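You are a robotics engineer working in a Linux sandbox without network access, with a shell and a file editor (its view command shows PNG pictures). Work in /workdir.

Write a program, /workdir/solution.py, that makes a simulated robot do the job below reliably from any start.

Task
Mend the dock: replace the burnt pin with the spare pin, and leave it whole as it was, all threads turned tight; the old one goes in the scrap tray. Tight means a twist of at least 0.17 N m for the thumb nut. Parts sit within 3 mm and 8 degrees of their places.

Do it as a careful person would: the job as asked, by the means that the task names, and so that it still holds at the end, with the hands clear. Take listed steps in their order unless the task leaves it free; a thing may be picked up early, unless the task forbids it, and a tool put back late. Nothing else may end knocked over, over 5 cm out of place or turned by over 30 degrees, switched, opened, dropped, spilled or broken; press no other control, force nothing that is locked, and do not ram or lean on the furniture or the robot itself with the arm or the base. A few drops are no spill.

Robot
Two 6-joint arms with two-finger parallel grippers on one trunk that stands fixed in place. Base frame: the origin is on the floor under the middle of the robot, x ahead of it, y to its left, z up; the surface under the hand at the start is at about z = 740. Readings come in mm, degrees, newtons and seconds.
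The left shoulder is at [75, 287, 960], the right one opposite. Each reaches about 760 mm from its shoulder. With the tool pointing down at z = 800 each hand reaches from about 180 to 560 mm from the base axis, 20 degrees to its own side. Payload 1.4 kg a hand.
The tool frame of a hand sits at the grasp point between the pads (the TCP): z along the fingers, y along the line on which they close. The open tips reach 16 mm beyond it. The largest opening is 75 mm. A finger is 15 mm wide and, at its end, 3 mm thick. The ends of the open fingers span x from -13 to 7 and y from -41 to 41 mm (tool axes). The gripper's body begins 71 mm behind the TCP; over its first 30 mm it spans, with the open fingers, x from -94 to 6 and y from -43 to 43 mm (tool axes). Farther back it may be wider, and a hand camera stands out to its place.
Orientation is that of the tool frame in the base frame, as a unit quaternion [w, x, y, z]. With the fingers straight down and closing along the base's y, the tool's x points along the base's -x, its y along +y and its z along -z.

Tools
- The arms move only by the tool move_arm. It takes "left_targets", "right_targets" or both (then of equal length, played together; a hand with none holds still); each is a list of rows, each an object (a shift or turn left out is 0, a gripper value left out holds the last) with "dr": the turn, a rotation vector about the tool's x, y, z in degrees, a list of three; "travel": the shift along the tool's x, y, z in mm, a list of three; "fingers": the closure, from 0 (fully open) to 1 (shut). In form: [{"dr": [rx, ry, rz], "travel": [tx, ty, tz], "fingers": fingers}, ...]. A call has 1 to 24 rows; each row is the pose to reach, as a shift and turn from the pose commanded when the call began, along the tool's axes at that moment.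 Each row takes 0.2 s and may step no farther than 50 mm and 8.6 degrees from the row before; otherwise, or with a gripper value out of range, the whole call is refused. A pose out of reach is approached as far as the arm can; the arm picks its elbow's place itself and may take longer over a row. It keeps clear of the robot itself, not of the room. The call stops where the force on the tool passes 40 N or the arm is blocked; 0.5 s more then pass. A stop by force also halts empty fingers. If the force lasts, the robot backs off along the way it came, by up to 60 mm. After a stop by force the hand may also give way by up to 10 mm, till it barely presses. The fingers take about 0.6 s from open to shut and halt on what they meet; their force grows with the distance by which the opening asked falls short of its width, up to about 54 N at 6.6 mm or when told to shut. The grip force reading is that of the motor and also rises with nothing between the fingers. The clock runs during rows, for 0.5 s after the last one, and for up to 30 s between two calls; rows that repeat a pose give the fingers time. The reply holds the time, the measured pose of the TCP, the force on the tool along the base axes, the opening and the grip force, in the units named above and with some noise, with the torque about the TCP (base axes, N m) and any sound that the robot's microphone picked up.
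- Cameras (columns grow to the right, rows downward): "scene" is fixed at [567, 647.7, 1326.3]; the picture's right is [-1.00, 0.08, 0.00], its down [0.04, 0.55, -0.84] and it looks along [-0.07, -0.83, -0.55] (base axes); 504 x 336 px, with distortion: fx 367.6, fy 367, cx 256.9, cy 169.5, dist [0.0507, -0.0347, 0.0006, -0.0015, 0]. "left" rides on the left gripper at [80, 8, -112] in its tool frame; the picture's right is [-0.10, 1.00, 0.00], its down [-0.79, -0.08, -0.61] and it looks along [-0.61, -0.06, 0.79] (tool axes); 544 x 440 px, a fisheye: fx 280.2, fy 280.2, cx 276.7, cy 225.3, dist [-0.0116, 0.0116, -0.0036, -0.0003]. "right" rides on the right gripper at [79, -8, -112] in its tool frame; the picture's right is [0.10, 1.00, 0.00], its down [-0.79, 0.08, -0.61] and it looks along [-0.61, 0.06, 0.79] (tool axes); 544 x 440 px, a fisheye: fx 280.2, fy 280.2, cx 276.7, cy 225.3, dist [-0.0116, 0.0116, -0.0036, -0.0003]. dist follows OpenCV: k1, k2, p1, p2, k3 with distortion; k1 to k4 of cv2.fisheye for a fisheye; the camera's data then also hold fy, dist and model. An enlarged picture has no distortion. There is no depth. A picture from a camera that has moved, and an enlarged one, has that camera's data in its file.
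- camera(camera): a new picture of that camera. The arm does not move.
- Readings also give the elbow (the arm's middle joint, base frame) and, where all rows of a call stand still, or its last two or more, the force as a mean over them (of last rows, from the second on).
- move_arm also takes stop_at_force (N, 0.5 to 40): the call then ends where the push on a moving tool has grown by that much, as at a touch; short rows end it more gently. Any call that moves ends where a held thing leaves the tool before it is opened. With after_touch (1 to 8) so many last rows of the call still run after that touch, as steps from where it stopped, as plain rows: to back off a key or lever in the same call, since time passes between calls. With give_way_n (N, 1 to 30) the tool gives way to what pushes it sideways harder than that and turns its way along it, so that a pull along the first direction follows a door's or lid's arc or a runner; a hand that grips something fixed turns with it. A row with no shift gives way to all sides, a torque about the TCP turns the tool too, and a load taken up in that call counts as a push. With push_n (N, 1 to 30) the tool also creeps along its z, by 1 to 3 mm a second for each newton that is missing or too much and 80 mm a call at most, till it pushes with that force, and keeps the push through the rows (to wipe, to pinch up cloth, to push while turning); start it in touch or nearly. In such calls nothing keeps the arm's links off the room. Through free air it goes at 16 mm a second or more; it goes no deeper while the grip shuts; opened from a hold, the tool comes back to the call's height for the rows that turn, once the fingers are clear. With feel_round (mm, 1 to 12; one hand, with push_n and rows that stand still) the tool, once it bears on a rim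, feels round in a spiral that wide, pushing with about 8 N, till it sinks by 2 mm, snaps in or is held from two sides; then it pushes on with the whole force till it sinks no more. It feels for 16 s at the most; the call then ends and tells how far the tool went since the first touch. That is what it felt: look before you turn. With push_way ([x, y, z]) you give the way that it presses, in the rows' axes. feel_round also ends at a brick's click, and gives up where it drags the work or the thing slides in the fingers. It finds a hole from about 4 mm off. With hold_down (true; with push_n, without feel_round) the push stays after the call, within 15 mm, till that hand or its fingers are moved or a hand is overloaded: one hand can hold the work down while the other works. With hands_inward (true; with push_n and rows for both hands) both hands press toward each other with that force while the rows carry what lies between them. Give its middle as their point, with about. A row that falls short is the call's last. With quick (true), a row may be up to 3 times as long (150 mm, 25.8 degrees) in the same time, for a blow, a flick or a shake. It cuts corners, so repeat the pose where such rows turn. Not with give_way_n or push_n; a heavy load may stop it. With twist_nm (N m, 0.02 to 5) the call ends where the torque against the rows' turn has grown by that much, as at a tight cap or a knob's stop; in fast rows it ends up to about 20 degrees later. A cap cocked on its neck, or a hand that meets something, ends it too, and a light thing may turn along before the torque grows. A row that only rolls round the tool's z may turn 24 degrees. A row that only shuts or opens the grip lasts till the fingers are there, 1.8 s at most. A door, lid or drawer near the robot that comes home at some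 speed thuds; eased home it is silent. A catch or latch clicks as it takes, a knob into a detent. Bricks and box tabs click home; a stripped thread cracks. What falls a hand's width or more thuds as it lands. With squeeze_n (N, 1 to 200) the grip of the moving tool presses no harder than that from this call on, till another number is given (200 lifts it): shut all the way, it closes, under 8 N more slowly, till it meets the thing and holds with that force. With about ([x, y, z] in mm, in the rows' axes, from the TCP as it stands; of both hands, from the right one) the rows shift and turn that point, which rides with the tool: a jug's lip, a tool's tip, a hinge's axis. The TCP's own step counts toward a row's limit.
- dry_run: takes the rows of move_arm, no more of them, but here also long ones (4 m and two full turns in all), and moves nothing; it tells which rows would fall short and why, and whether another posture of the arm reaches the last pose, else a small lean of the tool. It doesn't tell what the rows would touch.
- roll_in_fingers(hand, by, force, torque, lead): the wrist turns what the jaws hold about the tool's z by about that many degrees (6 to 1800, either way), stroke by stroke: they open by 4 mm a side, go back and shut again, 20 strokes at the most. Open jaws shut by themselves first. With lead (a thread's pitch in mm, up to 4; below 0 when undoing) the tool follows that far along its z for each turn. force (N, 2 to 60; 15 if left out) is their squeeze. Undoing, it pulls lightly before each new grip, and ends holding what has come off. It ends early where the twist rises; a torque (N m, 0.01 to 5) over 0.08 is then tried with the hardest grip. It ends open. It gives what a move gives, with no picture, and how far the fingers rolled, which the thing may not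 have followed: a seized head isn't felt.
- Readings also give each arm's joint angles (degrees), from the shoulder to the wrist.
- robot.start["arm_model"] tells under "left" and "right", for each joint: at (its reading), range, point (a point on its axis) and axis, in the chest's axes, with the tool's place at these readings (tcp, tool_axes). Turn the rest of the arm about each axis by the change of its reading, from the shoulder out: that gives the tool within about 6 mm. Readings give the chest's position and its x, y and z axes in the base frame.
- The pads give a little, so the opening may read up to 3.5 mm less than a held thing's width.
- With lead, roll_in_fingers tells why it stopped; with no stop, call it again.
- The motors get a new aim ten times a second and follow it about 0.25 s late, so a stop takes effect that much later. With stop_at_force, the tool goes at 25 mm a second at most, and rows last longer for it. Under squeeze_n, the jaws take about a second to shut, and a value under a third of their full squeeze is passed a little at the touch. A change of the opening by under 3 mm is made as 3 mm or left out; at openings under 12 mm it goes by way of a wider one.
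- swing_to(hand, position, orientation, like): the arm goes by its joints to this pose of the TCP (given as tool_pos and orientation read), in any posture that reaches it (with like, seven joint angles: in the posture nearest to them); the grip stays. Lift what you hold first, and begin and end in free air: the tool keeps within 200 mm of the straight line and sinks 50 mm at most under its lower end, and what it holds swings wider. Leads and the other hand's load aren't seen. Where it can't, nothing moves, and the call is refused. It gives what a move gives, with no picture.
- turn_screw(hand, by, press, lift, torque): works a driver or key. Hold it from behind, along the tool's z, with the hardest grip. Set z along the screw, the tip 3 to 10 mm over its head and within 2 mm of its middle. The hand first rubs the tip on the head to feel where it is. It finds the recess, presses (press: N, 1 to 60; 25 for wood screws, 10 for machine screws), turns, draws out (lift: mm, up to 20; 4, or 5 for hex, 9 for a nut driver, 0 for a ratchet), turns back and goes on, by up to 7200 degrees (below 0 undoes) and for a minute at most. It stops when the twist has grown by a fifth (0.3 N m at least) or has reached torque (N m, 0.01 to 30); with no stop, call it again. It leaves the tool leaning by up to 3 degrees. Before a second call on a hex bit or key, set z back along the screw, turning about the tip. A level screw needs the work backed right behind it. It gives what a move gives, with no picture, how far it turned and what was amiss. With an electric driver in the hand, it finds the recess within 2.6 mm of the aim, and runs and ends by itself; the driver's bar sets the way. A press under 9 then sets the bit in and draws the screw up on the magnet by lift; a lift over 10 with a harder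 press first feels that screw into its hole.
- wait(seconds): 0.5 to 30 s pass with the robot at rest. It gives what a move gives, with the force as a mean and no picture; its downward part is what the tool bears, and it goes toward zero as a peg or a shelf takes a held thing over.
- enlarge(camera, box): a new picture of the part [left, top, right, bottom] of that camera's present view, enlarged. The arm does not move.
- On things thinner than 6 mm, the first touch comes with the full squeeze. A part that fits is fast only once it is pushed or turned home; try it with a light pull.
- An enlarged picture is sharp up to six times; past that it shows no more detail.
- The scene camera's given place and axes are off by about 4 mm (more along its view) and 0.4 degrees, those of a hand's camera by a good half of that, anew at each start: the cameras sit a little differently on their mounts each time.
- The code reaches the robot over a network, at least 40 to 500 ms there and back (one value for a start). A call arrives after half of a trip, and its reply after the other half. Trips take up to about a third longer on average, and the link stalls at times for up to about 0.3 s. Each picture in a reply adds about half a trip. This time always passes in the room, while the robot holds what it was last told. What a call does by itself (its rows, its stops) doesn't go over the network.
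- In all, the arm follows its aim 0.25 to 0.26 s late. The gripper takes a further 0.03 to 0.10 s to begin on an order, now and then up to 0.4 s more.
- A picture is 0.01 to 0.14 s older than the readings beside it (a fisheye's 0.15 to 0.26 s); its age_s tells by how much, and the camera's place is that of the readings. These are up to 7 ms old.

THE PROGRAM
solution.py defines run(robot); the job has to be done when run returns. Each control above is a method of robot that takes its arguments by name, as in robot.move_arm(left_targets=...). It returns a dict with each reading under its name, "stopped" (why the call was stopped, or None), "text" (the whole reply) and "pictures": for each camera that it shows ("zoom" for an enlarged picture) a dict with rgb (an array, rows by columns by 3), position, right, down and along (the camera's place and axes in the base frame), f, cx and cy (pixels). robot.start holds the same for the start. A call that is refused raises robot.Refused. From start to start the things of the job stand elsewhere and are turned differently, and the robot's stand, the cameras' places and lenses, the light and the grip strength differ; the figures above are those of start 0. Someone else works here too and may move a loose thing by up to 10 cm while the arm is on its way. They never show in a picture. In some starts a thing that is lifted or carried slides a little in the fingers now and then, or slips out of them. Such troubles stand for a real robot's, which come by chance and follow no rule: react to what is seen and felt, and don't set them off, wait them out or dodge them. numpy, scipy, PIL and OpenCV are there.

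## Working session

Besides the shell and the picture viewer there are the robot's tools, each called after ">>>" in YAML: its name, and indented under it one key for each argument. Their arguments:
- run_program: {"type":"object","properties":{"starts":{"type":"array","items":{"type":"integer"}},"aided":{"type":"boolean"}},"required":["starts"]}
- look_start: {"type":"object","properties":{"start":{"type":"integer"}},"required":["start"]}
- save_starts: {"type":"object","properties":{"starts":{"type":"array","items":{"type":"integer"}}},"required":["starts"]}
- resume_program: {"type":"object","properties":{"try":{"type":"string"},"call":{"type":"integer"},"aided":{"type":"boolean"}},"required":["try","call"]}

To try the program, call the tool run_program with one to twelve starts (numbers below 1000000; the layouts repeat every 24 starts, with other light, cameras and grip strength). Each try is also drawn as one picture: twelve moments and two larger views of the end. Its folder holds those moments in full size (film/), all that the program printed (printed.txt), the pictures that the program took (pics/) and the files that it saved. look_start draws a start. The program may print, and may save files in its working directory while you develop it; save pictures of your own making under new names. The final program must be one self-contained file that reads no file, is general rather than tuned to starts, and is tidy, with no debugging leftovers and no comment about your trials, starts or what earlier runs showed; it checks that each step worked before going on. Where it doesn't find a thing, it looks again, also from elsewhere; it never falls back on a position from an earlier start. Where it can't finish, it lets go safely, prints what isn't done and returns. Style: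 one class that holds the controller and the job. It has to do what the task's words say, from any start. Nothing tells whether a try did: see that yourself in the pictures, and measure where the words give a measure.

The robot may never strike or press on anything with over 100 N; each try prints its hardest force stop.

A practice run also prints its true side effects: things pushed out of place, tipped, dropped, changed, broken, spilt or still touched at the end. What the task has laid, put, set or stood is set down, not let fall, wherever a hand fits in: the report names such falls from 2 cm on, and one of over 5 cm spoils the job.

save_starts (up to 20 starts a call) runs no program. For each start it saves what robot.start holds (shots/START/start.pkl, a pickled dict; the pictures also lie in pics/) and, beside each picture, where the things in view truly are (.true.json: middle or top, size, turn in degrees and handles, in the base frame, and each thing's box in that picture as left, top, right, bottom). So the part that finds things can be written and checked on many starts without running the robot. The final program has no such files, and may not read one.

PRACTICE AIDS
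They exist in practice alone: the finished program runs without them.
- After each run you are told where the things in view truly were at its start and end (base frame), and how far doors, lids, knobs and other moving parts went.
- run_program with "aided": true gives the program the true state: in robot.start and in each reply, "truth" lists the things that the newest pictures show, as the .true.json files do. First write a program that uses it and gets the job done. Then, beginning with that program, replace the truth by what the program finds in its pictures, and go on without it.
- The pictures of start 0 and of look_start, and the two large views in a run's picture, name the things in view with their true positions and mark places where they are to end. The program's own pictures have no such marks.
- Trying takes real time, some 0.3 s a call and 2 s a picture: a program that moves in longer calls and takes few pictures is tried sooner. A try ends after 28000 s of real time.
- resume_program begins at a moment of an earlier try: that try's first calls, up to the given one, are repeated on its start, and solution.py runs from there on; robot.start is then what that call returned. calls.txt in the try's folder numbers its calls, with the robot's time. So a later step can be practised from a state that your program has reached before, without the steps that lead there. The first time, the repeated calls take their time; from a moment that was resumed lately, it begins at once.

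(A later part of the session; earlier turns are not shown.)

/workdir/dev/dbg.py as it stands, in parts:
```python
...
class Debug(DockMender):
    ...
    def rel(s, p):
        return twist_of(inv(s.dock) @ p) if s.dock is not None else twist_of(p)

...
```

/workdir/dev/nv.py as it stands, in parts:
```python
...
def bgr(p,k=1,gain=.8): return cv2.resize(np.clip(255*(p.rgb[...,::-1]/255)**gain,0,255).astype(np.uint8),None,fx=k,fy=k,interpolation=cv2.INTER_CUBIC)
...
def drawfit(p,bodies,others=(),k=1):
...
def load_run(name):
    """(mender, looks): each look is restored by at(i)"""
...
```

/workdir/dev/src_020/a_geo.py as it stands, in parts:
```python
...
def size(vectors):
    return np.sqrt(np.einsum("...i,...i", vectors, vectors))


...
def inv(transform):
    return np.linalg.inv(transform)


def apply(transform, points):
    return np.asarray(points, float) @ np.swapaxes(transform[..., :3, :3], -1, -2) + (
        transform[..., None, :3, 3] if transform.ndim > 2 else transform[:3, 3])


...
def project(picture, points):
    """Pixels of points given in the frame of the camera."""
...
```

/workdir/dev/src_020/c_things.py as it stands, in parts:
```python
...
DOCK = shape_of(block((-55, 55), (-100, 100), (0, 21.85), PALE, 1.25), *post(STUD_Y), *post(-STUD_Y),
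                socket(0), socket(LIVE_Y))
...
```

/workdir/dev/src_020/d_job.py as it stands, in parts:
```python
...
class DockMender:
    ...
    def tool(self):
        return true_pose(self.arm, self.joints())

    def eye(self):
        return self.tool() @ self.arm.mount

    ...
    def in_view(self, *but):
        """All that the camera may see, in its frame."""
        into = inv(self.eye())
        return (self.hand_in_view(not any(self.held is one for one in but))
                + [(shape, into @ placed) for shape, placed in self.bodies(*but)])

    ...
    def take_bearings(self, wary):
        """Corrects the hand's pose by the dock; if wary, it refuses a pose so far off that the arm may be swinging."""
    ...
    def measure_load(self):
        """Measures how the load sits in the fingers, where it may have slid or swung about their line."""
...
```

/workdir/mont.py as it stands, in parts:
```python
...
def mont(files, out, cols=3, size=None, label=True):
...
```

```bash
cd /workdir/runs; for s in 32 33; do echo "#### $s"; awk '/=====/{p=($0 ~ /fit the bridge/)} p' 020_start$s/printed.txt | cut -c1-190 | head -90; done
```

```text
#### 32
 296   645  996 r ===== fit the bridge
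 296   645  996 r plan bridge right final cost 0.7 w48 from p[-183.3   99.4   20.9] h-268 l15 to p[-0.  -3.6 73. ] h-268 l15 tilt 0 0.5s
 296   645  996 r travel p[-183.3   99.4   54.9] h-268 l15 q [ 55  40  92  31  80 -35]
 299   653 1005 r   dock 1 0.81/57 ok [ 2.4 -3.3 -0.9 -0.3  0.1  0. ] 
 300   653 1008 r   measure bridge 0.99/298 [-182.6  103.4    1.4   -0.1    0.4    0.1] by [ 0.7  0.5 -0.5]
 304   661 1013 r   lower ok 4 z [-6.4 -0.6 -0.5 -0.3] miss [ 0.2 -0.5 -0.3 -0.2  0.2  0. ] lead [-1.8 -0.1 -2.5] F[-0.5  0.   0.3] T[-0.01, 0.0, 0.05] w68.4
 306   665 1020 r   rise 22 -> 18 True F[ 0.8 -0.5 -1.1] T[0.01, -0.01, 0.0] w47.6
 306   665 1020 r travel p[ -0.   -3.6 125. ] h-268 l15 q [ 30  52  53  63  75 -60]
 310   670 1033 r   load ['0.99/251'] [-0.5 -0.2  0.8  0.5 -0.2 -0. ] at [ -1.9   0.3 106.   -0.5   0.3  -0.1]
 314   677 1042 r   lower ok 4 z [4.6 0.5 4.  2.4] miss [-0.5 -0.3  2.4 -0.   0.2 -0.2] lead [2.  0.8 3.1] F[ 1.5  1.2 -0.7] T[0.02, 0.02, -0.02] w47.6
 318   679 1052 r   load ['0.99/643'] [-0.1  0.3 -0.2 -0.5 -0.1 -0. ] at [-0.2 -0.9 83.1  0.2  0.4  0.4]
 323   688 1065 r   lower ok 5 z [ 6.5  2.6  2.8 -0.6  1.3] miss [ 0.5 -0.2  1.3 -0.3  0.2  0.2] lead [3.  1.8 6.7] F[ 0.4 -0.1 -1. ] T[0.0, 0.02, 0.02] w47.6
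 327   690 1075 r   load ['1.00/659'] [-0. -0.  0.  0. -0.  0.] at [ 0.6 -0.  85.4  0.3 -0.3 -0.3]
 331   697 1083 r   press -> 27.8 z [-1.1 -4.9 -9.5] miss [-0.3  0.4 -9.5 -0.   0.1  0.1] F[1.2 0.7 5.2] T[-0.1, 0.0, -0.01] w47.6
   !! stopped in row 2 (right hand): the force on the tool changed by as much as was asked; the commanded pose now lies on the row's line, as far along as the tool got | right joints allow a
 333   716 1112 r   feel 0.2 stopped in row 2 (right hand): the force on the tool changed by as much as was asked; the commanded pose now lies on the row's line, as far along as the tool got
 334   717 1114 r   press -> 30.3 z [-7.2] miss [-2.  -0.8 -7.2 -0.5  0.7  0.1] F[-1.  -2.4  0.7] T[0.08, 0.01, 0.02] w47.6
   !! stopped in row 2 (right hand): the force on the tool changed by as much as was asked; the commanded pose now lies on the row's line, as far along as the tool got | right joints allow a
 336   736 1147 r   feel -2.8 stopped in row 2 (right hand): the force on the tool changed by as much as was asked; the commanded pose now lies on the row's line, as far along as the tool go
 337   737 1149 r   press -> 28.8 z [-6.3] miss [-2.2 -1.4 -6.3 -0.8  1.  -0.2] F[-0.9 -1.6 -0.4] T[0.05, -0.04, 0.0] w47.6
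   !! stopped in row 1 (right hand): the force on the tool changed by as much as was asked; the commanded pose now lies on the row's line, as far along as the tool got | right joints allow a
 339   756 1181 r   feel -1.1 stopped in row 1 (right hand): the force on the tool changed by as much as was asked; the commanded pose now lies on the row's line, as far along as the tool go
 340   757 1183 r   press -> 29.1 z [-6.4] miss [-2.8 -1.3 -6.4 -0.9  1.1 -0. ] F[ 0.3  0.7 -0.4] T[0.03, 0.02, -0.01] w47.6
 340   757 1183 r   insert False [ 3.2  1.5 83.2  0.9 -1.1  0. ]
 341   759 1188 r   rise 23 -> 28 True F[-1.7 -0.8 -2. ] T[0.01, -0.04, -0.02] w47.6
 341   759 1188 r plan bridge right final cost 0.2 w48  to p[ 0.1 -4.8 73.7] h-268 l15 tilt 0 0.0s
 341   759 1188 r travel p[  0.1  -4.8 125.7] h-268 l15 q [ 31  53  52  63  76 -60]
 345   763 1198 r   load ['0.98/248'] [ 0.3 -0.2 -0.6  0.2  2.9  0.1] at [  1.1   0.2 113.1  -3.   -0.2  -0.3]
 349   770 1207 r   lower ok 4 z [1.9 0.7 0.5 0. ] miss [-0.5 -1.2  0.  -0.1  0.3 -0.1] lead [1.7 0.4 8.9] F[ 3.3  1.3 -0.9] T[-0.02, 0.06, 0.01] w47.6
 353   772 1218 r   load ['1.00/627'] [-0.1  0.2 -0.1 -0.4 -0.1 -0. ] at [-2.  -1.  84.5  0.   0.5  0.4]
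 363   789 1239 r   lower ok 10 z [ 2.8 -0.3 -0.4 -3.  -4.7 -1.6 -2.1 -2.2 -2.2 -0.4] miss [-0.8  0.6 -0.4 -0.   0.2  0.2] lead [0.6 1.1 3.8] F[ 0.5  0.5 -0.7] T[0.0, 0.01, -0.03] w47.6
 367   791 1249 r   load ['0.99/656'] [-0.   0.  -0.1 -0.1  0.  -0. ] at [-0.1 -1.2 86.  -0.3  0.4 -0. ]
 370   797 1257 r   press -> 27.8 z [-3.  -7.7] miss [-0.6 -0.1 -7.7  0.3 -0.2  0. ] F[1.1 0.8 5.3] T[-0.1, 0.03, -0.01] w47.6
   !! stopped in row 2 (right hand): the force on the tool changed by as much as was asked; the commanded pose now lies on the row's line, as far along as the tool got | right joints allow a
 372   815 1286 r   feel 1.0 stopped in row 2 (right hand): the force on the tool changed by as much as was asked; the commanded pose now lies on the row's line, as far along as the tool got
 374   818 1290 r   press -> 28.5 z [-4.7 -9.6] miss [-3.  -2.3 -9.6 -0.9  0.9 -0.1] F[-0.4  0.5  2.6] T[0.25, 0.06, 0.02] w47.6
   !! stopped in row 1 (right hand): the force on the tool changed by as much as was asked; the commanded pose now lies on the row's line, as far along as the tool got | right joints allow a
 376   836 1319 r   feel 0.2 stopped in row 1 (right hand): the force on the tool changed by as much as was asked; the commanded pose now lies on the row's line, as far along as the tool got
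 377   838 1321 r   press -> 29.7 z [-6.1] miss [-4.7 -2.2 -6.1 -1.4  1.3  0.1] F[ 0.  -0.4  0.8] T[0.11, -0.01, 0.02] w47.6
   !! stopped in row 2 (right hand): the force on the tool changed by as much as was asked; the commanded pose now lies on the row's line, as far along as the tool got | right joints allow a
 379   856 1353 r   feel -1.5 stopped in row 2 (right hand): the force on the tool changed by as much as was asked; the commanded pose now lies on the row's line, as far along as the tool go
 380   858 1355 r   press -> 29.1 z [-5.8] miss [-3.8 -3.1 -5.8 -1.3  0.9 -0. ] F[2.4 0.3 2.4] T[0.22, 0.02, 0.02] w47.6
 380   858 1355 r   insert False [ 4.2  3.4 83.2  1.3 -0.9  0. ]
 381   860 1359 r   rise 23 -> 25 True F[-1.5 -0.8 -1.5] T[0.0, -0.02, 0.05] w47.6
 381   860 1359 r plan bridge right final cost 0.2 w48  to p[ 0.  -5.3 72.7] h-268 l18 tilt 0 0.0s
 381   860 1359 r travel p[  0.   -5.3 124.7] h-268 l18 q [ 30  50  57  59  73 -60]
 385   864 1368 r   load ['0.99/249'] [ 0.5 -0.3 -0.3  0.4  2.8 -0. ] at [  1.7   0.6 107.7  -2.8  -0.5  -0.3]
 389   871 1377 r   lower ok 4 z [ 6.9  0.4 -0.9 -1.7] miss [ 0.3  0.1 -1.7  0.1 -0.   0. ] lead [ 0.4  1.2 10. ] F[ 0.  -0.8 -1.1] T[-0.05, 0.0, -0.01] w47.6
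 393   872 1389 r   load ['0.99/574'] [-0.   0.3 -0.4 -0.3  0.  -0. ] at [-1.5  1.5 87.8 -0.2  0.4  0.2]
 398   883 1403 r   lower ok 5 z [-0.8 -4.2 -1.4  0.5 -0.9] miss [-0.1  0.1 -0.9 -0.2 -0.2  0.1] lead [-0.2 -0.   5.7] F[ 0.5  0.2 -0.7] T[-0.03, 0.01, 0.02] w47.6
 402   884 1415 r   load ['0.99/645'] [ 0.  -0.   0.3 -0.  -0.1 -0. ] at [-0.1  0.2 86.1  0.1  0.2  0. ]
 407   894 1428 r   lower ok 5 z [ 6.7 -0.2  1.9  1.  -0.8] miss [-0.  -0.4 -0.8 -0.2  0.1 -0.1] lead [ 0.8 -0.5  6.7] F[ 0.2  1.1 -1. ] T[-0.01, 0.0, -0.01] w47.6
 411   896 1437 r   load ['0.98/632'] [-0.   0.  -0.1 -0.  -0.  -0. ] at [-0.6  0.3 87.   0.2 -0.1  0.1]
 415   903 1446 r   press -> 28.0 z [ -3.4  -5.3 -10.1] miss [ -1.8  -0.7 -10.1   0.    0.6   0. ] F[1.3 0.2 3.1] T[-0.24, 0.01, -0.02] w47.6
   !! stopped in row 2 (right hand): the force on the tool changed by as much as was asked; the commanded pose now lies on the row's line, as far along as the tool got | right joints allow a
 417   921 1478 r   feel 1.2 stopped in row 2 (right hand): the force on the tool changed by as much as was asked; the commanded pose now lies on the row's line, as far along as the tool got
 418   923 1480 r   press -> 29.8 z [-5.6] miss [-0.7 -1.1 -5.6 -1.1  0.5 -0.2] F[-0.8 -1.3 -0.4] T[0.1, -0.01, 0.01] w47.6
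   !! stopped in row 2 (right hand): it sank and bears again, or is held from two sides; the commanded pose is now the measured one | right joints allow a turn about the tool's z of: [180.0,
 419   936 1502 r   feel -29.3 stopped in row 2 (right hand): it sank and bears again, or is held from two sides; the commanded pose is now the measured one F[-0.1  0.3 -1. ] T[0.04, 0.0, -0
 420   937 1504 r   press -> 1.9 z [-5.9] miss [ 1.6 -1.1 -5.9 -1.1  0.2 -0.3] F[-1.5 -0.4 -0.4] T[0.06, -0.03, 0.0] w47.6
 420   937 1504 r   insert True [-1.5  1.4 56.   1.1 -0.3  0.3]
 425   943 1512 r   measure bridge 0.99/274 [-0.2  0.1 54.5 -0.2 -0.1  0. ] by [ 1.4 -1.4 -1.5]
#### 33
 292   568  918 r ===== fit the bridge
 292   568  918 r plan bridge right final cost 1.2 w48 from p[ -64.7 -231.4   21. ] h-89 l15 to p[ 0.   3.6 73. ] h-89 l15 tilt 0 0.3s
 292   568  918 r travel p[ -64.7 -231.4   55. ] h-89 l15 q [-24  48  79  46 102  65]
 295   575  926 r   dock 1 0.00/0 ok [0. 0. 0. 0. 0. 0.] 
 296   575  928 r   dock 2 0.00/0 ok [0. 0. 0. 0. 0. 0.] 
 296   575  928 r   measure bridge 0.03/8 [ -85.7 -236.1    4.     1.4    0.1   21.9] by [-21.1  -1.4   2. ]
 296   575  928 r   LOSE bridge [ -64.6 -234.9    1.9    0.2   -0.1    0.4] F[-0.4  0.2  0.5] T[-0.02, 0.0, -0.02] w68.5
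 296   575  931 r   ranked bridge 161 [(0.36, [-120, -175, 51, 35, -32, -24]), (0.35, [-126, -177, 33, 42, -52, -70])]
 297   575  935 r   measure bridge 0.41/96 [-119.9 -175.2   51.6   37.9  -28.1  -23.6] by [-0.4  0.1  0.8]
 297   575  935 r   measure bridge 0.60/43 [-129.3 -173.8   49.4   36.3  -48.6  -73.1] by [-3.8  2.9 16.7]
 297   575  935 r   measure bridge 0.28/64 [-124.1 -190.5   50.6   59.8  -14.2  -28.4] by [-1.9  5.  -6.8]
 297   575  935 r   measure bridge 0.42/63 [-145.3 -223.4   -4.     0.6    9.7    0.6] by [ 3.6 -0.5  8.2]
 297   575  935 r   measure bridge 0.33/57 [-121.4 -194.5   16.4  -75.5  -23.3  144.1] by [ 0.1 -0.   0.1]
 297   575  936 r   measure bridge 0.20/30 [-133.2 -193.9   34.5   52.9   10.3  -10.9] by [ 0.7 -1.8  0.5]
Beginning anew: the bridge is not where it was.
 297   575  936 r ===== fit the bridge
 297   575  936 r travel p[ -85.6 -217.9  137.9] h-23 l15 q [-23  34  83  46  89   0]
 300   584  944 r   ranked bridge 154 [(0.78, [-141, -240, 3, -1, -3, 1]), (0.75, [-144, -233, 10, -2, 12, 1])]
 301   584  947 r   measure bridge 0.99/211 [-141.6 -241.3    0.9   -0.8   -0.1    1.2] by [-0.4 -1.  -1.6]
 301   584  947 r   measure bridge 0.99/211 [-141.6 -241.3    0.9   -0.8    0.3    1.2] by [ 2.5 -8.6 -8.7]
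 301   584  947 r   measure bridge 0.99/211 [-141.7 -241.4    1.2    0.9   -0.8 -178.8] by [-1.2  1.5 -5.3]
 301   584  947 r   measure bridge 0.99/211 [-141.6 -241.3    0.9   -0.8   -0.1    1.2] by [ 0.1 11.3 -1. ]
 301   584  947 r   measure bridge 0.99/211 [-141.6 -241.3    1.    -0.8    0.4    1.2] by [ 3.   0.5 -9.6]
 301   584  948 r   measure bridge 0.99/211 [-141.7 -241.4    1.2    0.7   -0.8 -178.8] by [-0.4 -7.  -6. ]
 301   584  948 r   way 1
 301   584  948 r ===== fit the bridge
 301   584  948 r plan bridge right final cost 1.3 w48 from p[-141.7 -237.7   19.9] h-88 l15 to p[ 0.   3.4 73.1] h-89 l14 tilt 0 0.4s
 301   584  948 r travel p[-141.7 -237.7   53.9] h-88 l15 q [-29  35 102  34 101  58]
 304   591  954 r   dock 1 0.00/0 ok [0. 0. 0. 0. 0. 0.] 
 305   591  957 r   dock 2 0.00/0 ok [0. 0. 0. 0. 0. 0.] 
 305   591  957 r   measure bridge 0.97/292 [-143.5 -246.3    1.2    0.4   -0.     1. ] by [-1.8 -5.   0.2]
 309   597  962 r   lower ok 4 z [-0.1  1.1 -0.1 -0.6] miss [-0.   1.1 -0.6  0.1  0.1  0.1] lead [-1.5 -0.4 -2.8] F[-0.4  0.1 -0.1] T[-0.01, 0.0, -0.02] w68.5
 311   601  967 r   rise 22 -> 18 True F[ 0.8 -0.8 -2. ] T[0.0, -0.03, -0.03] w47.5
 311   601  967 r travel p[  0.    3.4 125.1] h-89 l14 q [  6  55  49  76 103  95]
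 315   607  981 r   load ['0.98/230'] [ 1.8 -0.1 -0.1  0.1 -0.7 -0.4] at [ -1.6   2.2 106.1   0.    0.6   0.1]
 319   612  987 r   lower ok 4 z [5.  4.3 0.6 1. ] miss [-0.1  0.2  1.  -0.2  0.1 -0.1] lead [ 3.3 -1.8  4. ] F[-0.1  0.3 -1.4] T[0.0, 0.02, -0.02] w47.5
 323   614  998 r   load ['0.94/617'] [-0.   0.2 -0.5 -0.2 -0.  -0.1] at [-0.2 -0.4 85.   0.1 -0.3  0.2]
 327   620 1008 r   press -> 27.7 z [ -3.9  -5.5 -10.2] miss [ -1.4   0.4 -10.2  -0.2   0.5   0. ] F[-1.3 -0.3  1.3] T[-0.04, 0.0, -0.05] w47.5
   !! stopped in row 1 (right hand): the force on the tool changed by as much as was asked; the commanded pose now lies on the row's line, as far along as the tool got | right joints allow a
 329   638 1038 r   feel 2.0 stopped in row 1 (right hand): the force on the tool changed by as much as was asked; the commanded pose now lies on the row's line, as far along as the tool got
 331   640 1041 r   press -> 27.3 z [-3.  -7.6] miss [-3.2  1.2 -7.6 -0.2  0.6  0.3] F[-1.1 -1.   3.8] T[0.21, 0.04, 0.03] w47.5
   !! stopped in row 2 (right hand): the force on the tool changed by as much as was asked; the commanded pose now lies on the row's line, as far along as the tool got | right joints allow a
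 333   659 1074 r   feel 1.4 stopped in row 2 (right hand): the force on the tool changed by as much as was asked; the commanded pose now lies on the row's line, as far along as the tool got
 335   661 1077 r   press -> 27.2 z [-4.7 -8.5] miss [-3.6 -1.2 -8.5 -0.2  1.1  0.1] F[-3.   0.   3.5] T[0.07, 0.01, 0.02] w47.5
   !! stopped in row 1 (right hand): the force on the tool changed by as much as was asked; the commanded pose now lies on the row's line, as far along as the tool got | right joints allow a
 337   679 1105 r   feel 1.3 stopped in row 1 (right hand): the force on the tool changed by as much as was asked; the commanded pose now lies on the row's line, as far along as the tool got
 338   680 1107 r   press -> 28.5 z [-5.] miss [-4.8 -0.8 -5.   0.   1.1  0. ] F[ 2.3 -0.1 -0.5] T[0.05, 0.04, 0.0] w47.5
 338   680 1107 r   insert False [ 5.2  0.7 82.5 -0.  -1.1 -0. ]
 339   682 1111 r   rise 23 -> 29 True F[ 3.7  0.5 -0.1] T[-0.01, 0.02, -0.04] w47.5
 339   682 1111 r plan bridge right final cost 0.6 w48  to p[-0.1  0.6 72.6] h-90 l14 tilt 0 0.0s
 339   682 1111 r travel p[ -0.1   0.6 124.6] h-90 l14 q [  5  55  49  76 102  95]
 343   685 1123 r   load ['0.97/238'] [ 0.  -0.3  0.3  0.3 -0.1  0.1] at [ -1.1  -1.  104.8  -0.3   1.    0. ]
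 347   691 1130 r   lower ok 4 z [1.9 1.5 0.2 1.7] miss [ 0.9  0.9  1.7  0.  -0.1  0.1] lead [2.4 0.6 6.5] F[ 2.2  0.3 -0.9] T[-0.06, 0.01, -0.01] w47.5
 351   692 1141 r   load ['0.94/622'] [-0.1  0.3 -0.4 -0.2 -0.1 -0.1] at [-0.9 -0.6 84.2 -0.2  0.  -0. ]
 356   700 1152 r   lower ok 5 z [ 2.3 -1.1 -1.   0.5 -0.4] miss [-1.  -0.  -0.4 -0.1  0.3  0.1] lead [1.5 0.  5.2] F[ 0.8  0.  -0.2] T[-0.03, -0.03, 0.01] w47.5
 360   702 1162 r   load ['0.94/610'] [-0.  0. -0. -0. -0. -0.] at [ 0.8  0.3 87.   0.1 -0.3 -0. ]
 363   707 1168 r   press -> 28.1 z [-2.9 -7.3] miss [-1.5 -0.1 -7.3 -0.1  0.3 -0.3] F[0.5 0.5 2.8] T[-0.27, 0.03, -0.04] w47.5
   !! stopped in row 2 (right hand): the force on the tool changed by as much as was asked; the commanded pose now lies on the row's line, as far along as the tool got | right joints allow a
 365   725 1197 r   feel 0.6 stopped in row 2 (right hand): the force on the tool changed by as much as was asked; the commanded pose now lies on the row's line, as far along as the tool got
 366   726 1199 r   press -> 28.8 z [-5.2] miss [-2.  -0.6 -5.2 -0.1  0.6 -0.5] F[ 3.1  0.8 -0.1] T[0.04, 0.06, 0.0] w47.5
   !! stopped in row 2 (right hand): the force on the tool changed by as much as was asked; the commanded pose now lies on the row's line, as far along as the tool got | right joints allow a
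 368   745 1229 r   feel -0.0 stopped in row 2 (right hand): the force on the tool changed by as much as was asked; the commanded pose now lies on the row's line, as far along as the tool go
 370   747 1232 r   press -> 27.6 z [-4.6 -8.8] miss [-2.6 -0.9 -8.8 -0.2  0.8 -0.5] F[-2.3 -0.6  0.8] T[0.17, 0.05, -0.01] w47.5
   !! stopped in row 2 (right hand): the force on the tool changed by as much as was asked; the commanded pose now lies on the row's line, as far along as the tool got | right joints allow a
 372   765 1259 r   feel 1.4 stopped in row 2 (right hand): the force on the tool changed by as much as was asked; the commanded pose now lies on the row's line, as far along as the tool got
 374   768 1262 r   press -> 28.1 z [-4.1 -9. ] miss [-3.5  0.6 -9.  -0.   0.5 -0.4] F[-0.1  0.1  1.9] T[0.19, 0.05, 0.01] w47.5
 374   768 1262 r   insert False [ 3.6 -0.6 82.1  0.  -0.5  0.4]
 375   770 1266 r   rise 24 -> 32 True F[-3.3  0.2 -0.8] T[-0.05, -0.02, -0.06] w47.5
 375   770 1266 r plan bridge right final cost 0.6 w48  to p[-0.2  0.6 72.5] h-89 l13 tilt 0 0.0s
 375   770 1266 r travel p[ -0.2   0.6 124.5] h-89 l13 q [  5  55  49  76 102  95]
 379   773 1274 r   load ['0.97/195'] [ 0.  -0.3  0.2  0.3 -0.   0.1] at [  0.1  -0.9 106.9  -0.2   1.   -0. ]
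 383   779 1283 r   lower ok 4 z [ 3.6  0.6 -0.3 -1.5] miss [-1.2  0.1 -1.5 -0.   0.2 -0.1] lead [0.9 0.6 8.6] F[ 0.6  0.  -1.5] T[0.0, 0.01, -0.02] w47.5
 387   781 1292 r   load ['0.94/590'] [-0.1  0.2 -0.2 -0.3 -0.2 -0.1] at [ 1.5 -0.5 87.9 -0.2 -0.5  0.2]
 392   790 1301 r   lower ok 5 z [-4.8 -4.9 -0.8 -0.2  0.1] miss [ 1.2 -1.7  0.1 -0.1 -0.2  0.1] lead [1.4 0.3 3.7] F[-4.1  0.3 -1.6] T[-0.01, -0.04, 0.0] w47.5
 396   791 1311 r   load ['0.94/618'] [ 0.   0.  -0.1 -0.  -0.  -0. ] at [ 0.1  1.1 86.6 -0.   0.1 -0.1]
 399   796 1318 r   press -> 28.0 z [-2.4 -7.4] miss [-1.8 -0.2 -7.4 -0.1  0.3 -0.2] F[ 0.3 -0.5  3.4] T[0.04, -0.02, -0.02] w47.5
   !! stopped in row 2 (right hand): the force on the tool changed by as much as was asked; the commanded pose now lies on the row's line, as far along as the tool got | right joints allow a
 401   814 1346 r   feel 0.6 stopped in row 2 (right hand): the force on the tool changed by as much as was asked; the commanded pose now lies on the row's line, as far along as the tool got
 403   817 1349 r   press -> 27.6 z [-4.3 -9. ] miss [-2.1  0.1 -9.  -0.2  1.  -0.1] F[-0.4 -0.2  2.6] T[0.21, 0.01, 0.02] w47.5
   !! stopped in row 2 (right hand): the force on the tool changed by as much as was asked; the commanded pose now lies on the row's line, as far along as the tool got | right joints allow a
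 405   835 1379 r   feel 1.0 stopped in row 2 (right hand): the force on the tool changed by as much as was asked; the commanded pose now lies on the row's line, as far along as the tool got
 407   838 1382 r   press -> 27.8 z [-4.1 -9.2] miss [-1.8 -0.5 -9.2 -0.2  0.8 -0.4] F[0.5 0.  2.9] T[0.22, 0.04, 0.07] w47.5
   !! stopped in row 2 (right hand): the force on the tool changed by as much as was asked; the commanded pose now lies on the row's line, as far along as the tool got | right joints allow a
 409   856 1413 r   feel 0.9 stopped in row 2 (right hand): the force on the tool changed by as much as was asked; the commanded pose now lies on the row's line, as far along as the tool got
 411   858 1417 r   press -> 28.3 z [-4.2 -9.6] miss [-2.6  1.2 -9.6 -0.3  0.9 -0.3] F[ 2.4 -0.8  2.5] T[0.24, 0.07, 0.04] w47.5
 411   858 1417 r   insert False [ 2.9 -1.1 82.3  0.3 -0.9  0.3]
 412   860 1420 r   rise 24 -> 25 True F[ 1.   0.1 -0.4] T[0.02, -0.02, -0.03] w47.5
 412   860 1420 r plan bridge right final cost 0.6 w48  to p[-0.2  0.5 72.4] h-89 l13 tilt 0 0.0s
 412   860 1420 r travel p[ -0.2   0.5 124.4] h-89 l13 q [  5  55  48  76 101  95]
 416   863 1431 r   load ['0.98/242'] [ 0.  -0.2  0.2  0.2 -0.2  0.1] at [  1.9   0.8 109.5  -0.1  -0.3  -0.1]
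```

```bash
cd /workdir/dev; cat t1.py | head -40; cat t4.py | head -60; cat ../mont.py; cat ed.py
```

```text
from nv import *
import nv
m,L,at=load_run('019_start27')
print([l['n'] for l in L])
ims=[]
for n in (315,349,375):
    l=at(n); print(l['n'],len(m.pictures))
    for p in m.pictures:
        im=bgr(p); ims.append(cv2.resize(im,(500,int(500*im.shape[0]/im.shape[1]))))
        cv2.imwrite(f'/tmp/i{len(ims)}.png',ims[-1])
H=max(i.shape[0] for i in ims)
ims=[np.pad(i,((0,H-i.shape[0]),(0,0),(0,0))) for i in ims]
cv2.imwrite('/tmp/a.png',np.vstack([np.hstack(ims[i:i+3]) for i in range(0,9,3)]))
from nv import *
import nv,sys
m,L,at=load_run(sys.argv[1])
LOG,fs=nv.LOG,nv.fs
m.say=lambda *a:None
posts=[s for s in DOCK.solids[1:5] if not s.round]
def go(n,carry=None):
    at(n)
    if carry: vars(m.arm).update(carry)
    for p in m.pictures: p.colours=np.concatenate([p.colours,p.colours[:1]*0,p.colours[1:2]])
    P=m.pictures; m.pictures=P[:1]
    m.take_bearings(False); m.pictures=P
    if m.held: m.measure_load()
    m.take_bearings(False)
    return dict(vars(m.arm))
ns=list(map(int,sys.argv[2:]))
for steel in (0,1):
    for s in posts: s.colour=BLUE+2 if steel else PALE
    c=None
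    for n in ns:
        c=go(n,c); print(steel,n,fs(LOG[-1][1]),m.rel(m.tool()@m.hold))
for n in ns:
    res=[]
    for dy in np.arange(-6,6.1,1):
        at(n); a=dict(vars(m.arm)); predict(m.arm,m.joints(),0); st=m.arm.state.copy(); st[10]+=dy
        go(n,dict(state=st)); res.append((round(LOG[-1][1].share,2),round(m.rel(m.tool()@m.hold)[1],1)))
    print(n,sorted(set(res),reverse=True)[:6],flush=True)
import sys, cv2, numpy as np
def mont(files, out, cols=3, size=None, label=True):
    ims=[cv2.imread(f) if isinstance(f,str) else f for f in files]
    h=max(i.shape[0] for i in ims); w=max(i.shape[1] for i in ims)
    rows=(len(ims)+cols-1)//cols
    M=np.zeros((rows*h,cols*w,3),np.uint8)
    for k,i in enumerate(ims):
        i=i.copy()
        if label and isinstance(files[k],str):
            cv2.putText(i,'/'.join(files[k].split('/')[-3::2])[-34:],(3,14),0,0.45,(0,255,255),1)
        M[k//cols*h:k//cols*h+i.shape[0],k%cols*w:k%cols*w+i.shape[1]]=i
    if size: M=cv2.resize(M,None,fx=size,fy=size,interpolation=cv2.INTER_AREA if size<1 else cv2.INTER_CUBIC)
    cv2.imwrite(out,M)
if __name__=='__main__':
    mont(sys.argv[4:],sys.argv[1],int(sys.argv[2]),float(sys.argv[3]))
class Ed:
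    def __init__(s,f): s.f='/workdir/src/'+f+'.py'; s.s=open(s.f).read()
    def rep(s,a,b):
        assert s.s.count(a)==1,(s.s.count(a),a); s.s=s.s.replace(a,b); return s
    def between(s,a,b,new):
        assert s.s.count(a)==1,(s.s.count(a),a); i=s.s.index(a); j=s.s.index(b,i+len(a)); s.s=s.s[:i]+new+s.s[j:]; return s
    def method(s,name,new):
        """replaces a method (or function) up to the next one"""
        import re
        m=re.search(r'^( *)def '+name+r'\(',s.s,re.M); ind=m.group(1)
        n=re.search(r'^(?:'+ind+r'(?:def |# ---|@)|\S)',s.s[m.end():].split('\n',1)[1],re.M)
        j=m.end()+len(s.s[m.end():].split('\n',1)[0])+1+n.start() if n else len(s.s)
        s.s=s.s[:m.start()]+(new.strip('\n')+('\n\n' if ind and s.s[j:j+1]==' ' else '\n\n\n') if new.strip() else '')+s.s[j:]; return s
    def save(s): open(s.f,'w').write(s.s)
```

```bash
cd /workdir/runs; awk '/=====/{p=($0 ~ /fit the bridge/)} p' 020_start33/printed.txt | cut -c1-190 | tail -n +91 | grep -v '!!' | head -70; ls 020_start33 | head -30
```

```text
 420   869 1437 r   lower ok 4 z [0.6 4.1 1.9 0.1] miss [-1.2 -0.3  0.1 -0.1  0.4  0. ] lead [ 0.9 -1.4  6.9] F[ 0.4  0.1 -0.3] T[0.0, 0.05, 0.01] w47.5
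 424   871 1447 r   load ['0.93/599'] [-0.1  0.2 -0.2 -0.1 -0.1 -0.1] at [ 0.1  0.8 85.6 -0.2 -0.2  0.2]
 427   876 1453 r   press -> 27.7 z [-3.7 -8.2] miss [-0.7  0.3 -8.2 -0.1  0.4 -0.1] F[0.6 0.6 2.5] T[-0.29, 0.0, -0.04] w47.5
 429   894 1483 r   feel 0.5 stopped in row 2 (right hand): the force on the tool changed by as much as was asked; the commanded pose now lies on the row's line, as far along as the tool got
 431   897 1486 r   press -> 27.6 z [-4.6 -9.4] miss [-1.9 -0.2 -9.4 -0.4  0.6 -0.1] F[-0.8  0.4  1.1] T[0.1, 0.01, 0.07] w47.5
 433   915 1509 r   feel 0.6 stopped in row 1 (right hand): the force on the tool changed by as much as was asked; the commanded pose now lies on the row's line, as far along as the tool got
 434   916 1511 r   press -> 28.4 z [-5.1] miss [-1.7  0.9 -5.1 -0.5  0.9  0. ] F[-0.1  0.2 -0.8] T[-0.01, 0.0, 0.0] w47.5
 436   934 1530 r   feel 0.2 stopped in row 1 (right hand): the force on the tool changed by as much as was asked; the commanded pose now lies on the row's line, as far along as the tool got
 438   937 1532 r   press -> 28.0 z [-4.4 -9.4] miss [-2.6  0.2 -9.4 -0.5  0.5  0.1] F[ 1.  -0.2  2.6] T[0.22, 0.04, 0.04] w47.5
 438   937 1532 r   insert False [ 2.8 -0.1 82.   0.5 -0.5 -0.1]
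 439   939 1535 r   rise 24 -> 31 True F[-0.4 -0.2 -2.4] T[0.0, 0.0, 0.04] w47.5
 439   939 1535 r plan bridge right final cost 2.9 w48  to p[ -64.3 -234.6   18.4] h-89 l13 tilt 0 0.4s
 439   939 1535 r travel p[ -64.3 -234.6   40.4] h-89 l13 q [-25  50  77  45 100  64]
 442   945 1542 r   dock 1 0.00/0 ok [0. 0. 0. 0. 0. 0.] 
 443   945 1544 r   load ['0.95/234'] [-1.3 -0.2  0.5  0.1 -0.2  0.1] at [ -63.4 -237.7   31.5   -0.3   -0.1   -0.2]
 443   945 1544 r   dock 2 0.00/0 ok [0. 0. 0. 0. 0. 0.] 
 449   953 1551 r   press -> 1.3 z [ 0.3 -1.1  0.1 -4.7 -5.3] miss [-0.1  0.6 -5.3 -0.1  0.1  0.1] F[0.4 0.8 1.7] T[0.08, -0.01, 0.0] w47.5
 453   959 1555 r   dock 1 0.00/0 ok [0. 0. 0. 0. 0. 0.] 
 454   959 1556 r   dock 2 0.00/0 ok [0. 0. 0. 0. 0. 0.] 
 454   959 1556 r   measure bridge 0.98/300 [ -64.  -235.4    1.9    0.2   -0.2   -0.1] by [0.  0.3 0.7]
 454   959 1556 r ===== fit the bridge
 454   959 1557 r plan bridge right final cost 1.2 w48 from p[ -64.  -231.9   21. ] h-89 l15 to p[ 0.   3.6 73. ] h-89 l15 tilt 0 0.6s
 454   959 1557 r travel p[ -64.  -231.9   55. ] h-89 l15 q [-24  48  78  46 102  65]
 457   964 1560 r   dock 1 0.00/0 ok [0. 0. 0. 0. 0. 0.] 
 458   964 1562 r   dock 2 0.00/0 ok [0. 0. 0. 0. 0. 0.] 
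 458   964 1562 r   measure bridge 0.97/297 [ -63.5 -234.5    1.7    0.2   -0.2    0. ] by [ 0.4  1.  -0.2]
 462   970 1565 r   lower ok 4 z [-3.4 -1.   0.3 -0. ] miss [ 0.2 -0.4 -0.   0.2 -0.  -0.1] lead [-1.8  0.3 -1.5] F[-1.8  1.5  0.9] T[-0.03, -0.07, 0.04] w67.4
 464   974 1568 r   rise 22 -> 17 True F[ 1.2 -0.3 -1.2] T[0.02, 0.0, -0.01] w47.7
 464   974 1568 r travel p[  0.    3.6 125. ] h-89 l15 q [  6  55  48  77 103  96]
 468   979 1576 r   load ['0.98/197'] [ 0.8 -0.1  0.3  0.2 -0.4 -0.1] at [ -0.2  -1.2 105.    0.3   0.5   0.2]
 472   984 1580 r   lower ok 4 z [5.9 3.6 2.  1.4] miss [ 0.1 -0.1  1.4  0.1 -0.  -0.1] lead [1.2 1.1 6.2] F[ 0.8  1.2 -1.4] T[0.07, 0.01, 0.01] w47.7
 476   986 1586 r   load ['0.98/641'] [-0.1  0.2 -0.2 -0.2 -0.1 -0.1] at [-0.3 -0.4 84.1 -0.2 -0.1  0.1]
 481   994 1593 r   lower ok 5 z [-2.1 -1.5 -1.2 -0.6 -0.3] miss [ 0.4  0.1 -0.3  0.2 -0.1 -0.1] lead [1.3 1.6 4.1] F[-0.8  0.4 -1.5] T[0.01, -0.01, -0.01] w47.7
 485   996 1598 r   load ['0.98/630'] [ 0. -0.  0.  0.  0.  0.] at [ 1.1  0.4 87.1 -0.2 -0.   0.1]
 487  1000 1601 r   press -> 28.8 z [-5.4] miss [-1.1 -2.1 -5.4 -0.1  0.2 -0.1] F[3.8 1.1 1. ] T[-0.15, 0.03, 0.04] w47.7
 489  1019 1619 r   feel 0.5 stopped in row 2 (right hand): the force on the tool changed by as much as was asked; the commanded pose now lies on the row's line, as far along as the tool got
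 491  1021 1622 r   press -> 27.9 z [-3.7 -8.6] miss [-2.  -0.4 -8.6 -0.3  0.8 -0.3] F[-1.1 -0.4  3. ] T[-0.01, 0.0, -0.01] w47.7
 493  1039 1639 r   feel 1.2 stopped in row 2 (right hand): the force on the tool changed by as much as was asked; the commanded pose now lies on the row's line, as far along as the tool got
 495  1042 1642 r   press -> 27.9 z [-4.2 -8.7] miss [-2.5 -1.3 -8.7 -0.2  1.3 -0.1] F[ 0.5 -0.1  2.8] T[0.16, 0.04, -0.01] w47.7
 497  1060 1660 r   feel 1.8 stopped in row 1 (right hand): the force on the tool changed by as much as was asked; the commanded pose now lies on the row's line, as far along as the tool got
 499  1062 1663 r   press -> 27.9 z [-3.8 -8.3] miss [-3.3 -0.5 -8.3 -0.2  1.  -0.2] F[-0.2  0.1  2.3] T[0.13, 0.02, 0.05] w47.7
 499  1062 1663 r   insert False [ 3.6  0.5 81.9  0.2 -1.   0.2]
 500  1064 1665 r   rise 24 -> 27 True F[ 1.6  0.8 -1.3] T[-0.01, -0.02, -0.02] w47.7
 500  1064 1665 r plan bridge right final cost 0.6 w48  to p[-0.1  2.4 73.2] h-89 l15 tilt 0 0.0s
 500  1064 1665 r travel p[ -0.1   2.4 125.2] h-89 l15 q [  6  56  46  78 103  96]
 504  1067 1671 r   load ['0.98/197'] [ 0.  -0.2  0.1  0.3  0.   0. ] at [ -0.6   0.1 105.1   0.1   0.7   0.2]
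 504  1067 1672 r   dock 2 0.95/127 ok [-0.1  2.6 -0.2  0.1  0.   0. ] 
 508  1073 1676 r   lower ok 4 z [ 6.   2.1 -0.5 -0.4] miss [-0.1  0.6 -0.4  0.2 -0.  -0. ] lead [ 1.9 -0.4 10.4] F[-2.4  0.1 -2. ] T[0.01, -0.04, -0.04] w47.7
 512  1075 1681 r   load ['0.97/630'] [-0.1  0.2 -0.2 -0.2 -0.1 -0. ] at [ 0.4  0.2 87.2 -0.3 -0.3  0.3]
 518  1084 1689 r   press -> 15.8 z [-0.7 -0.9 -2.6 -4.4 -8.9] miss [-0.2  0.5 -8.9 -0.1  0.2 -0.1] F[1.3 0.2 2.5] T[-0.27, 0.02, -0.09] w47.7
 519  1098 1702 r   feel -9.7 stopped in row 2 (right hand): it sank and bears again, or is held from two sides; the commanded pose is now the measured one F[ 0.5  1.2 -0.8] T[0.02, 0.02, 0.
 521  1100 1704 r   press -> 3.0 z [-2.9 -7. ] miss [ 0.7 -0.4 -7.  -0.7  0.3 -0. ] F[ 0.3 -0.3  1.9] T[0.23, 0.02, 0.1] w47.7
 523  1118 1722 r   feel -2.4 stopped in row 2 (right hand): the force on the tool changed by as much as was asked; the commanded pose now lies on the row's line, as far along as the tool go
 524  1120 1723 r   press -> 0.6 z [-4.6] miss [ 0.5 -0.  -4.6 -0.4  0.2  0.2] F[ 2.2 -0.5 -0.5] T[0.02, 0.06, 0.04] w47.7
 524  1120 1723 r   insert True [-0.5  0.1 54.6  0.4 -0.2 -0.2]
 529  1126 1729 r   measure bridge 0.97/280 [ 0.2 -0.4 54.6  0.2 -0.4 -0.2] by [ 0.7 -0.5  0. ]
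calls.txt
film
film.png
looks.pkl
pics
printed.txt
solution.py
start.pkl
state_00.pkl
state_164.pkl
state_187.pkl
state_209.pkl
state_232.pkl
state_260.pkl
state_292.pkl
state_297.pkl
state_30.pkl
state_301.pkl
state_454.pkl
state_529.pkl
state_585.pkl
state_615.pkl
state_656.pkl
state_686.pkl
state_97.pkl
```

```bash
cd /workdir/dev; export OMP_NUM_THREADS=1; cat > u1.py <<'E'
from nv import *
import nv,sys
m,L,at=load_run(sys.argv[1])
m.say=lambda *a:None
rows=[]
for n in map(int,sys.argv[2:]):
    l=at(n); P=m.pictures; m.pictures=P[:1]; m.take_bearings(False); m.pictures=P
    if m.held: m.measure_load()
    m.take_bearings(False)
    print(l['n'],len(P),m.rel(m.tool()@m.hold))
    into=inv(m.eye()); bodies=[(DOCK,into@m.dock),(m.held.shape,inv(m.arm.mount)@m.hold)]
    ims=[]
    for p in P:
        im=drawfit(p,bodies,[b for b in m.in_view(m.held) if b[0] is not DOCK],1) if p is P[0] else bgr(p)
        ims.append(cv2.resize(im,(560,int(560*im.shape[0]/im.shape[1]))))
    rows.append(ims)
H=max(i.shape[0] for r in rows for i in r)
cv2.imwrite('/tmp/a.png',np.vstack([np.hstack([np.pad(i,((0,H-i.shape[0]),(0,0),(0,0))) for i in r]) for r in rows]))
E
python3 u1.py 020_start33 323 360
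```

```text
321 3 [-0.69 -0.84 84.64  0.15 -0.37  0.14]
358 3 [ 0.26  0.52 86.86  0.12 -0.31 -0.03]
```

View /tmp/a.png

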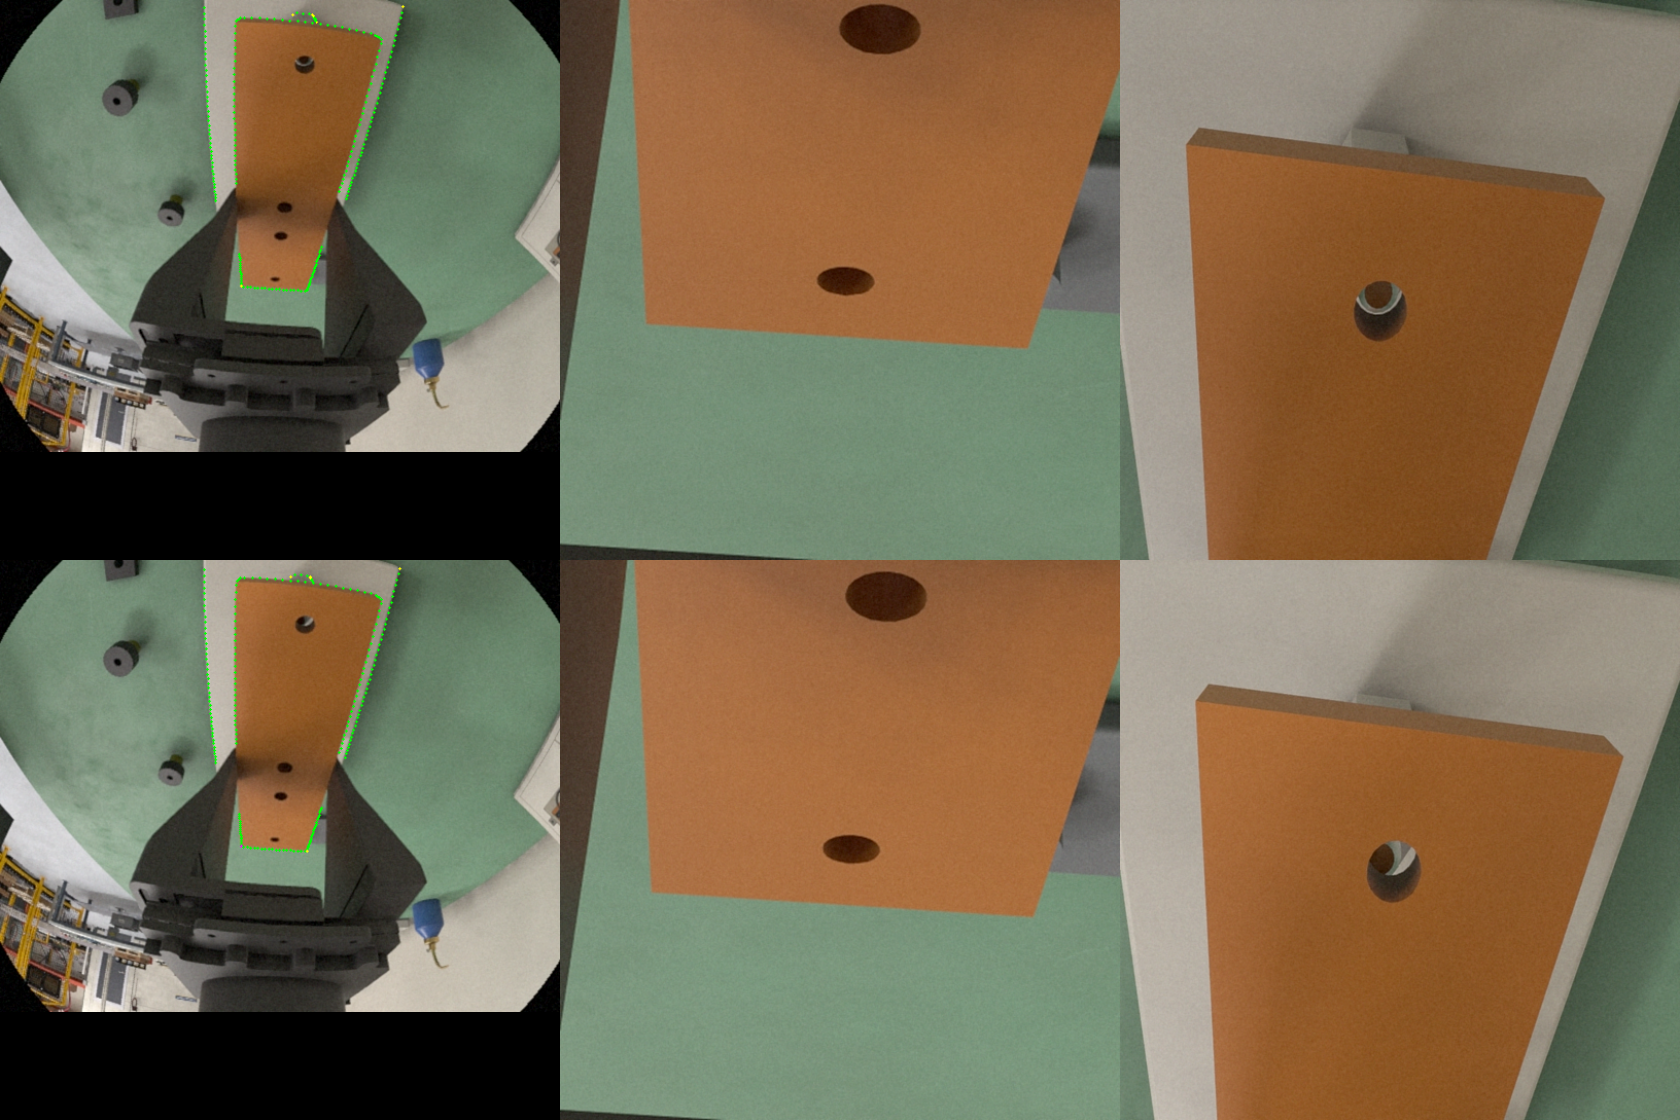

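```bash
cd /workdir/dev; export OMP_NUM_THREADS=1; cat > u2.py <<'E'
from nv import *
import nv,sys
ims=[]
a=np.radians(np.arange(0,360,15))
def circ(r,y,z): return np.c_[r*np.cos(a),y+r*np.sin(a),z+0*a]
for spec in sys.argv[1:]:
  name,ns=spec.split(':')
  m,L,at=load_run(name)
  m.say=lambda *a:None
  for n in map(int,ns.split(',')):
    l=at(n); P=m.pictures; m.pictures=P[:1]; m.take_bearings(False); m.pictures=P
    if m.held: m.measure_load()
    m.take_bearings(False)
    print(name,l['n'],len(P),m.rel(m.tool()@m.hold))
    into=inv(m.eye()); D,B=into@m.dock,inv(m.arm.mount)@m.hold
    ys=sorted((72,-72),key=lambda y:size(apply(D,(0,y,82))))
    for y in ys:
      c=apply(B,(0,y,8))
      p=min(P[1:],key=lambda p:size(project(p,c)-p.centre))
      at0=project(p,c); k=4; h=35
      M=np.array([[k,0,k*(h-at0[0])],[0,k,k*(h-at0[1])]])
      im=cv2.warpAffine(bgr(p),M,(2*h*k,2*h*k),flags=cv2.INTER_CUBIC)
      for T,pts,col in ((B,circ(4,y,10),(255,0,0)),(B,circ(4,y,0),(255,255,0)),(D,circ(2,y,82),(0,255,0)),(D,circ(3,y,81),(0,0,255))):
        for q in project(p,apply(T,pts)): cv2.circle(im,tuple(np.rint(M@np.r_[q,1]).astype(int)),1,col,-1)
      cv2.putText(im,f'{name[-2:]} {l["n"]} {y}',(3,14),0,.5,(255,255,255),1)
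      ims.append(im)
mont(ims,'/tmp/a.png',6)
E
python3 u2.py 020_start33:323,360,396,424,485,512 020_start32:327,367,411 020_start26:279 020_start28:284 020_start30:279
```

```text
020_start33 321 3 [-0.69 -0.84 84.64  0.15 -0.37  0.14]
020_start33 358 3 [ 0.26  0.52 86.86  0.12 -0.31 -0.03]
020_start33 394 3 [-0.3   0.93 86.34 -0.01  0.07 -0.17]
020_start33 422 3 [-0.31  1.1  85.29 -0.2  -0.21  0.15]
020_start33 483 3 [ 0.58  0.98 86.93 -0.18 -0.02 -0.01]
020_start33 510 3 [ 0.4   0.94 86.92 -0.42 -0.05  0.24]
020_start32 325 3 [ 0.98 -0.47 85.25  0.36 -0.27 -0.4 ]
020_start32 365 3 [ 0.37 -1.3  85.92 -0.27  0.52 -0.04]
020_start32 409 3 [-0.27  0.53 86.94  0.14 -0.01  0.18]
020_start26 277 3 [ 0.57  0.51 87.65  0.33 -0.14 -0.06]
020_start28 282 3 [ 0.05 -1.02 85.55  0.13  0.21 -0.09]
020_start30 277 3 [-0.1  -0.57 86.89  0.15 -0.32 -0.45]
```

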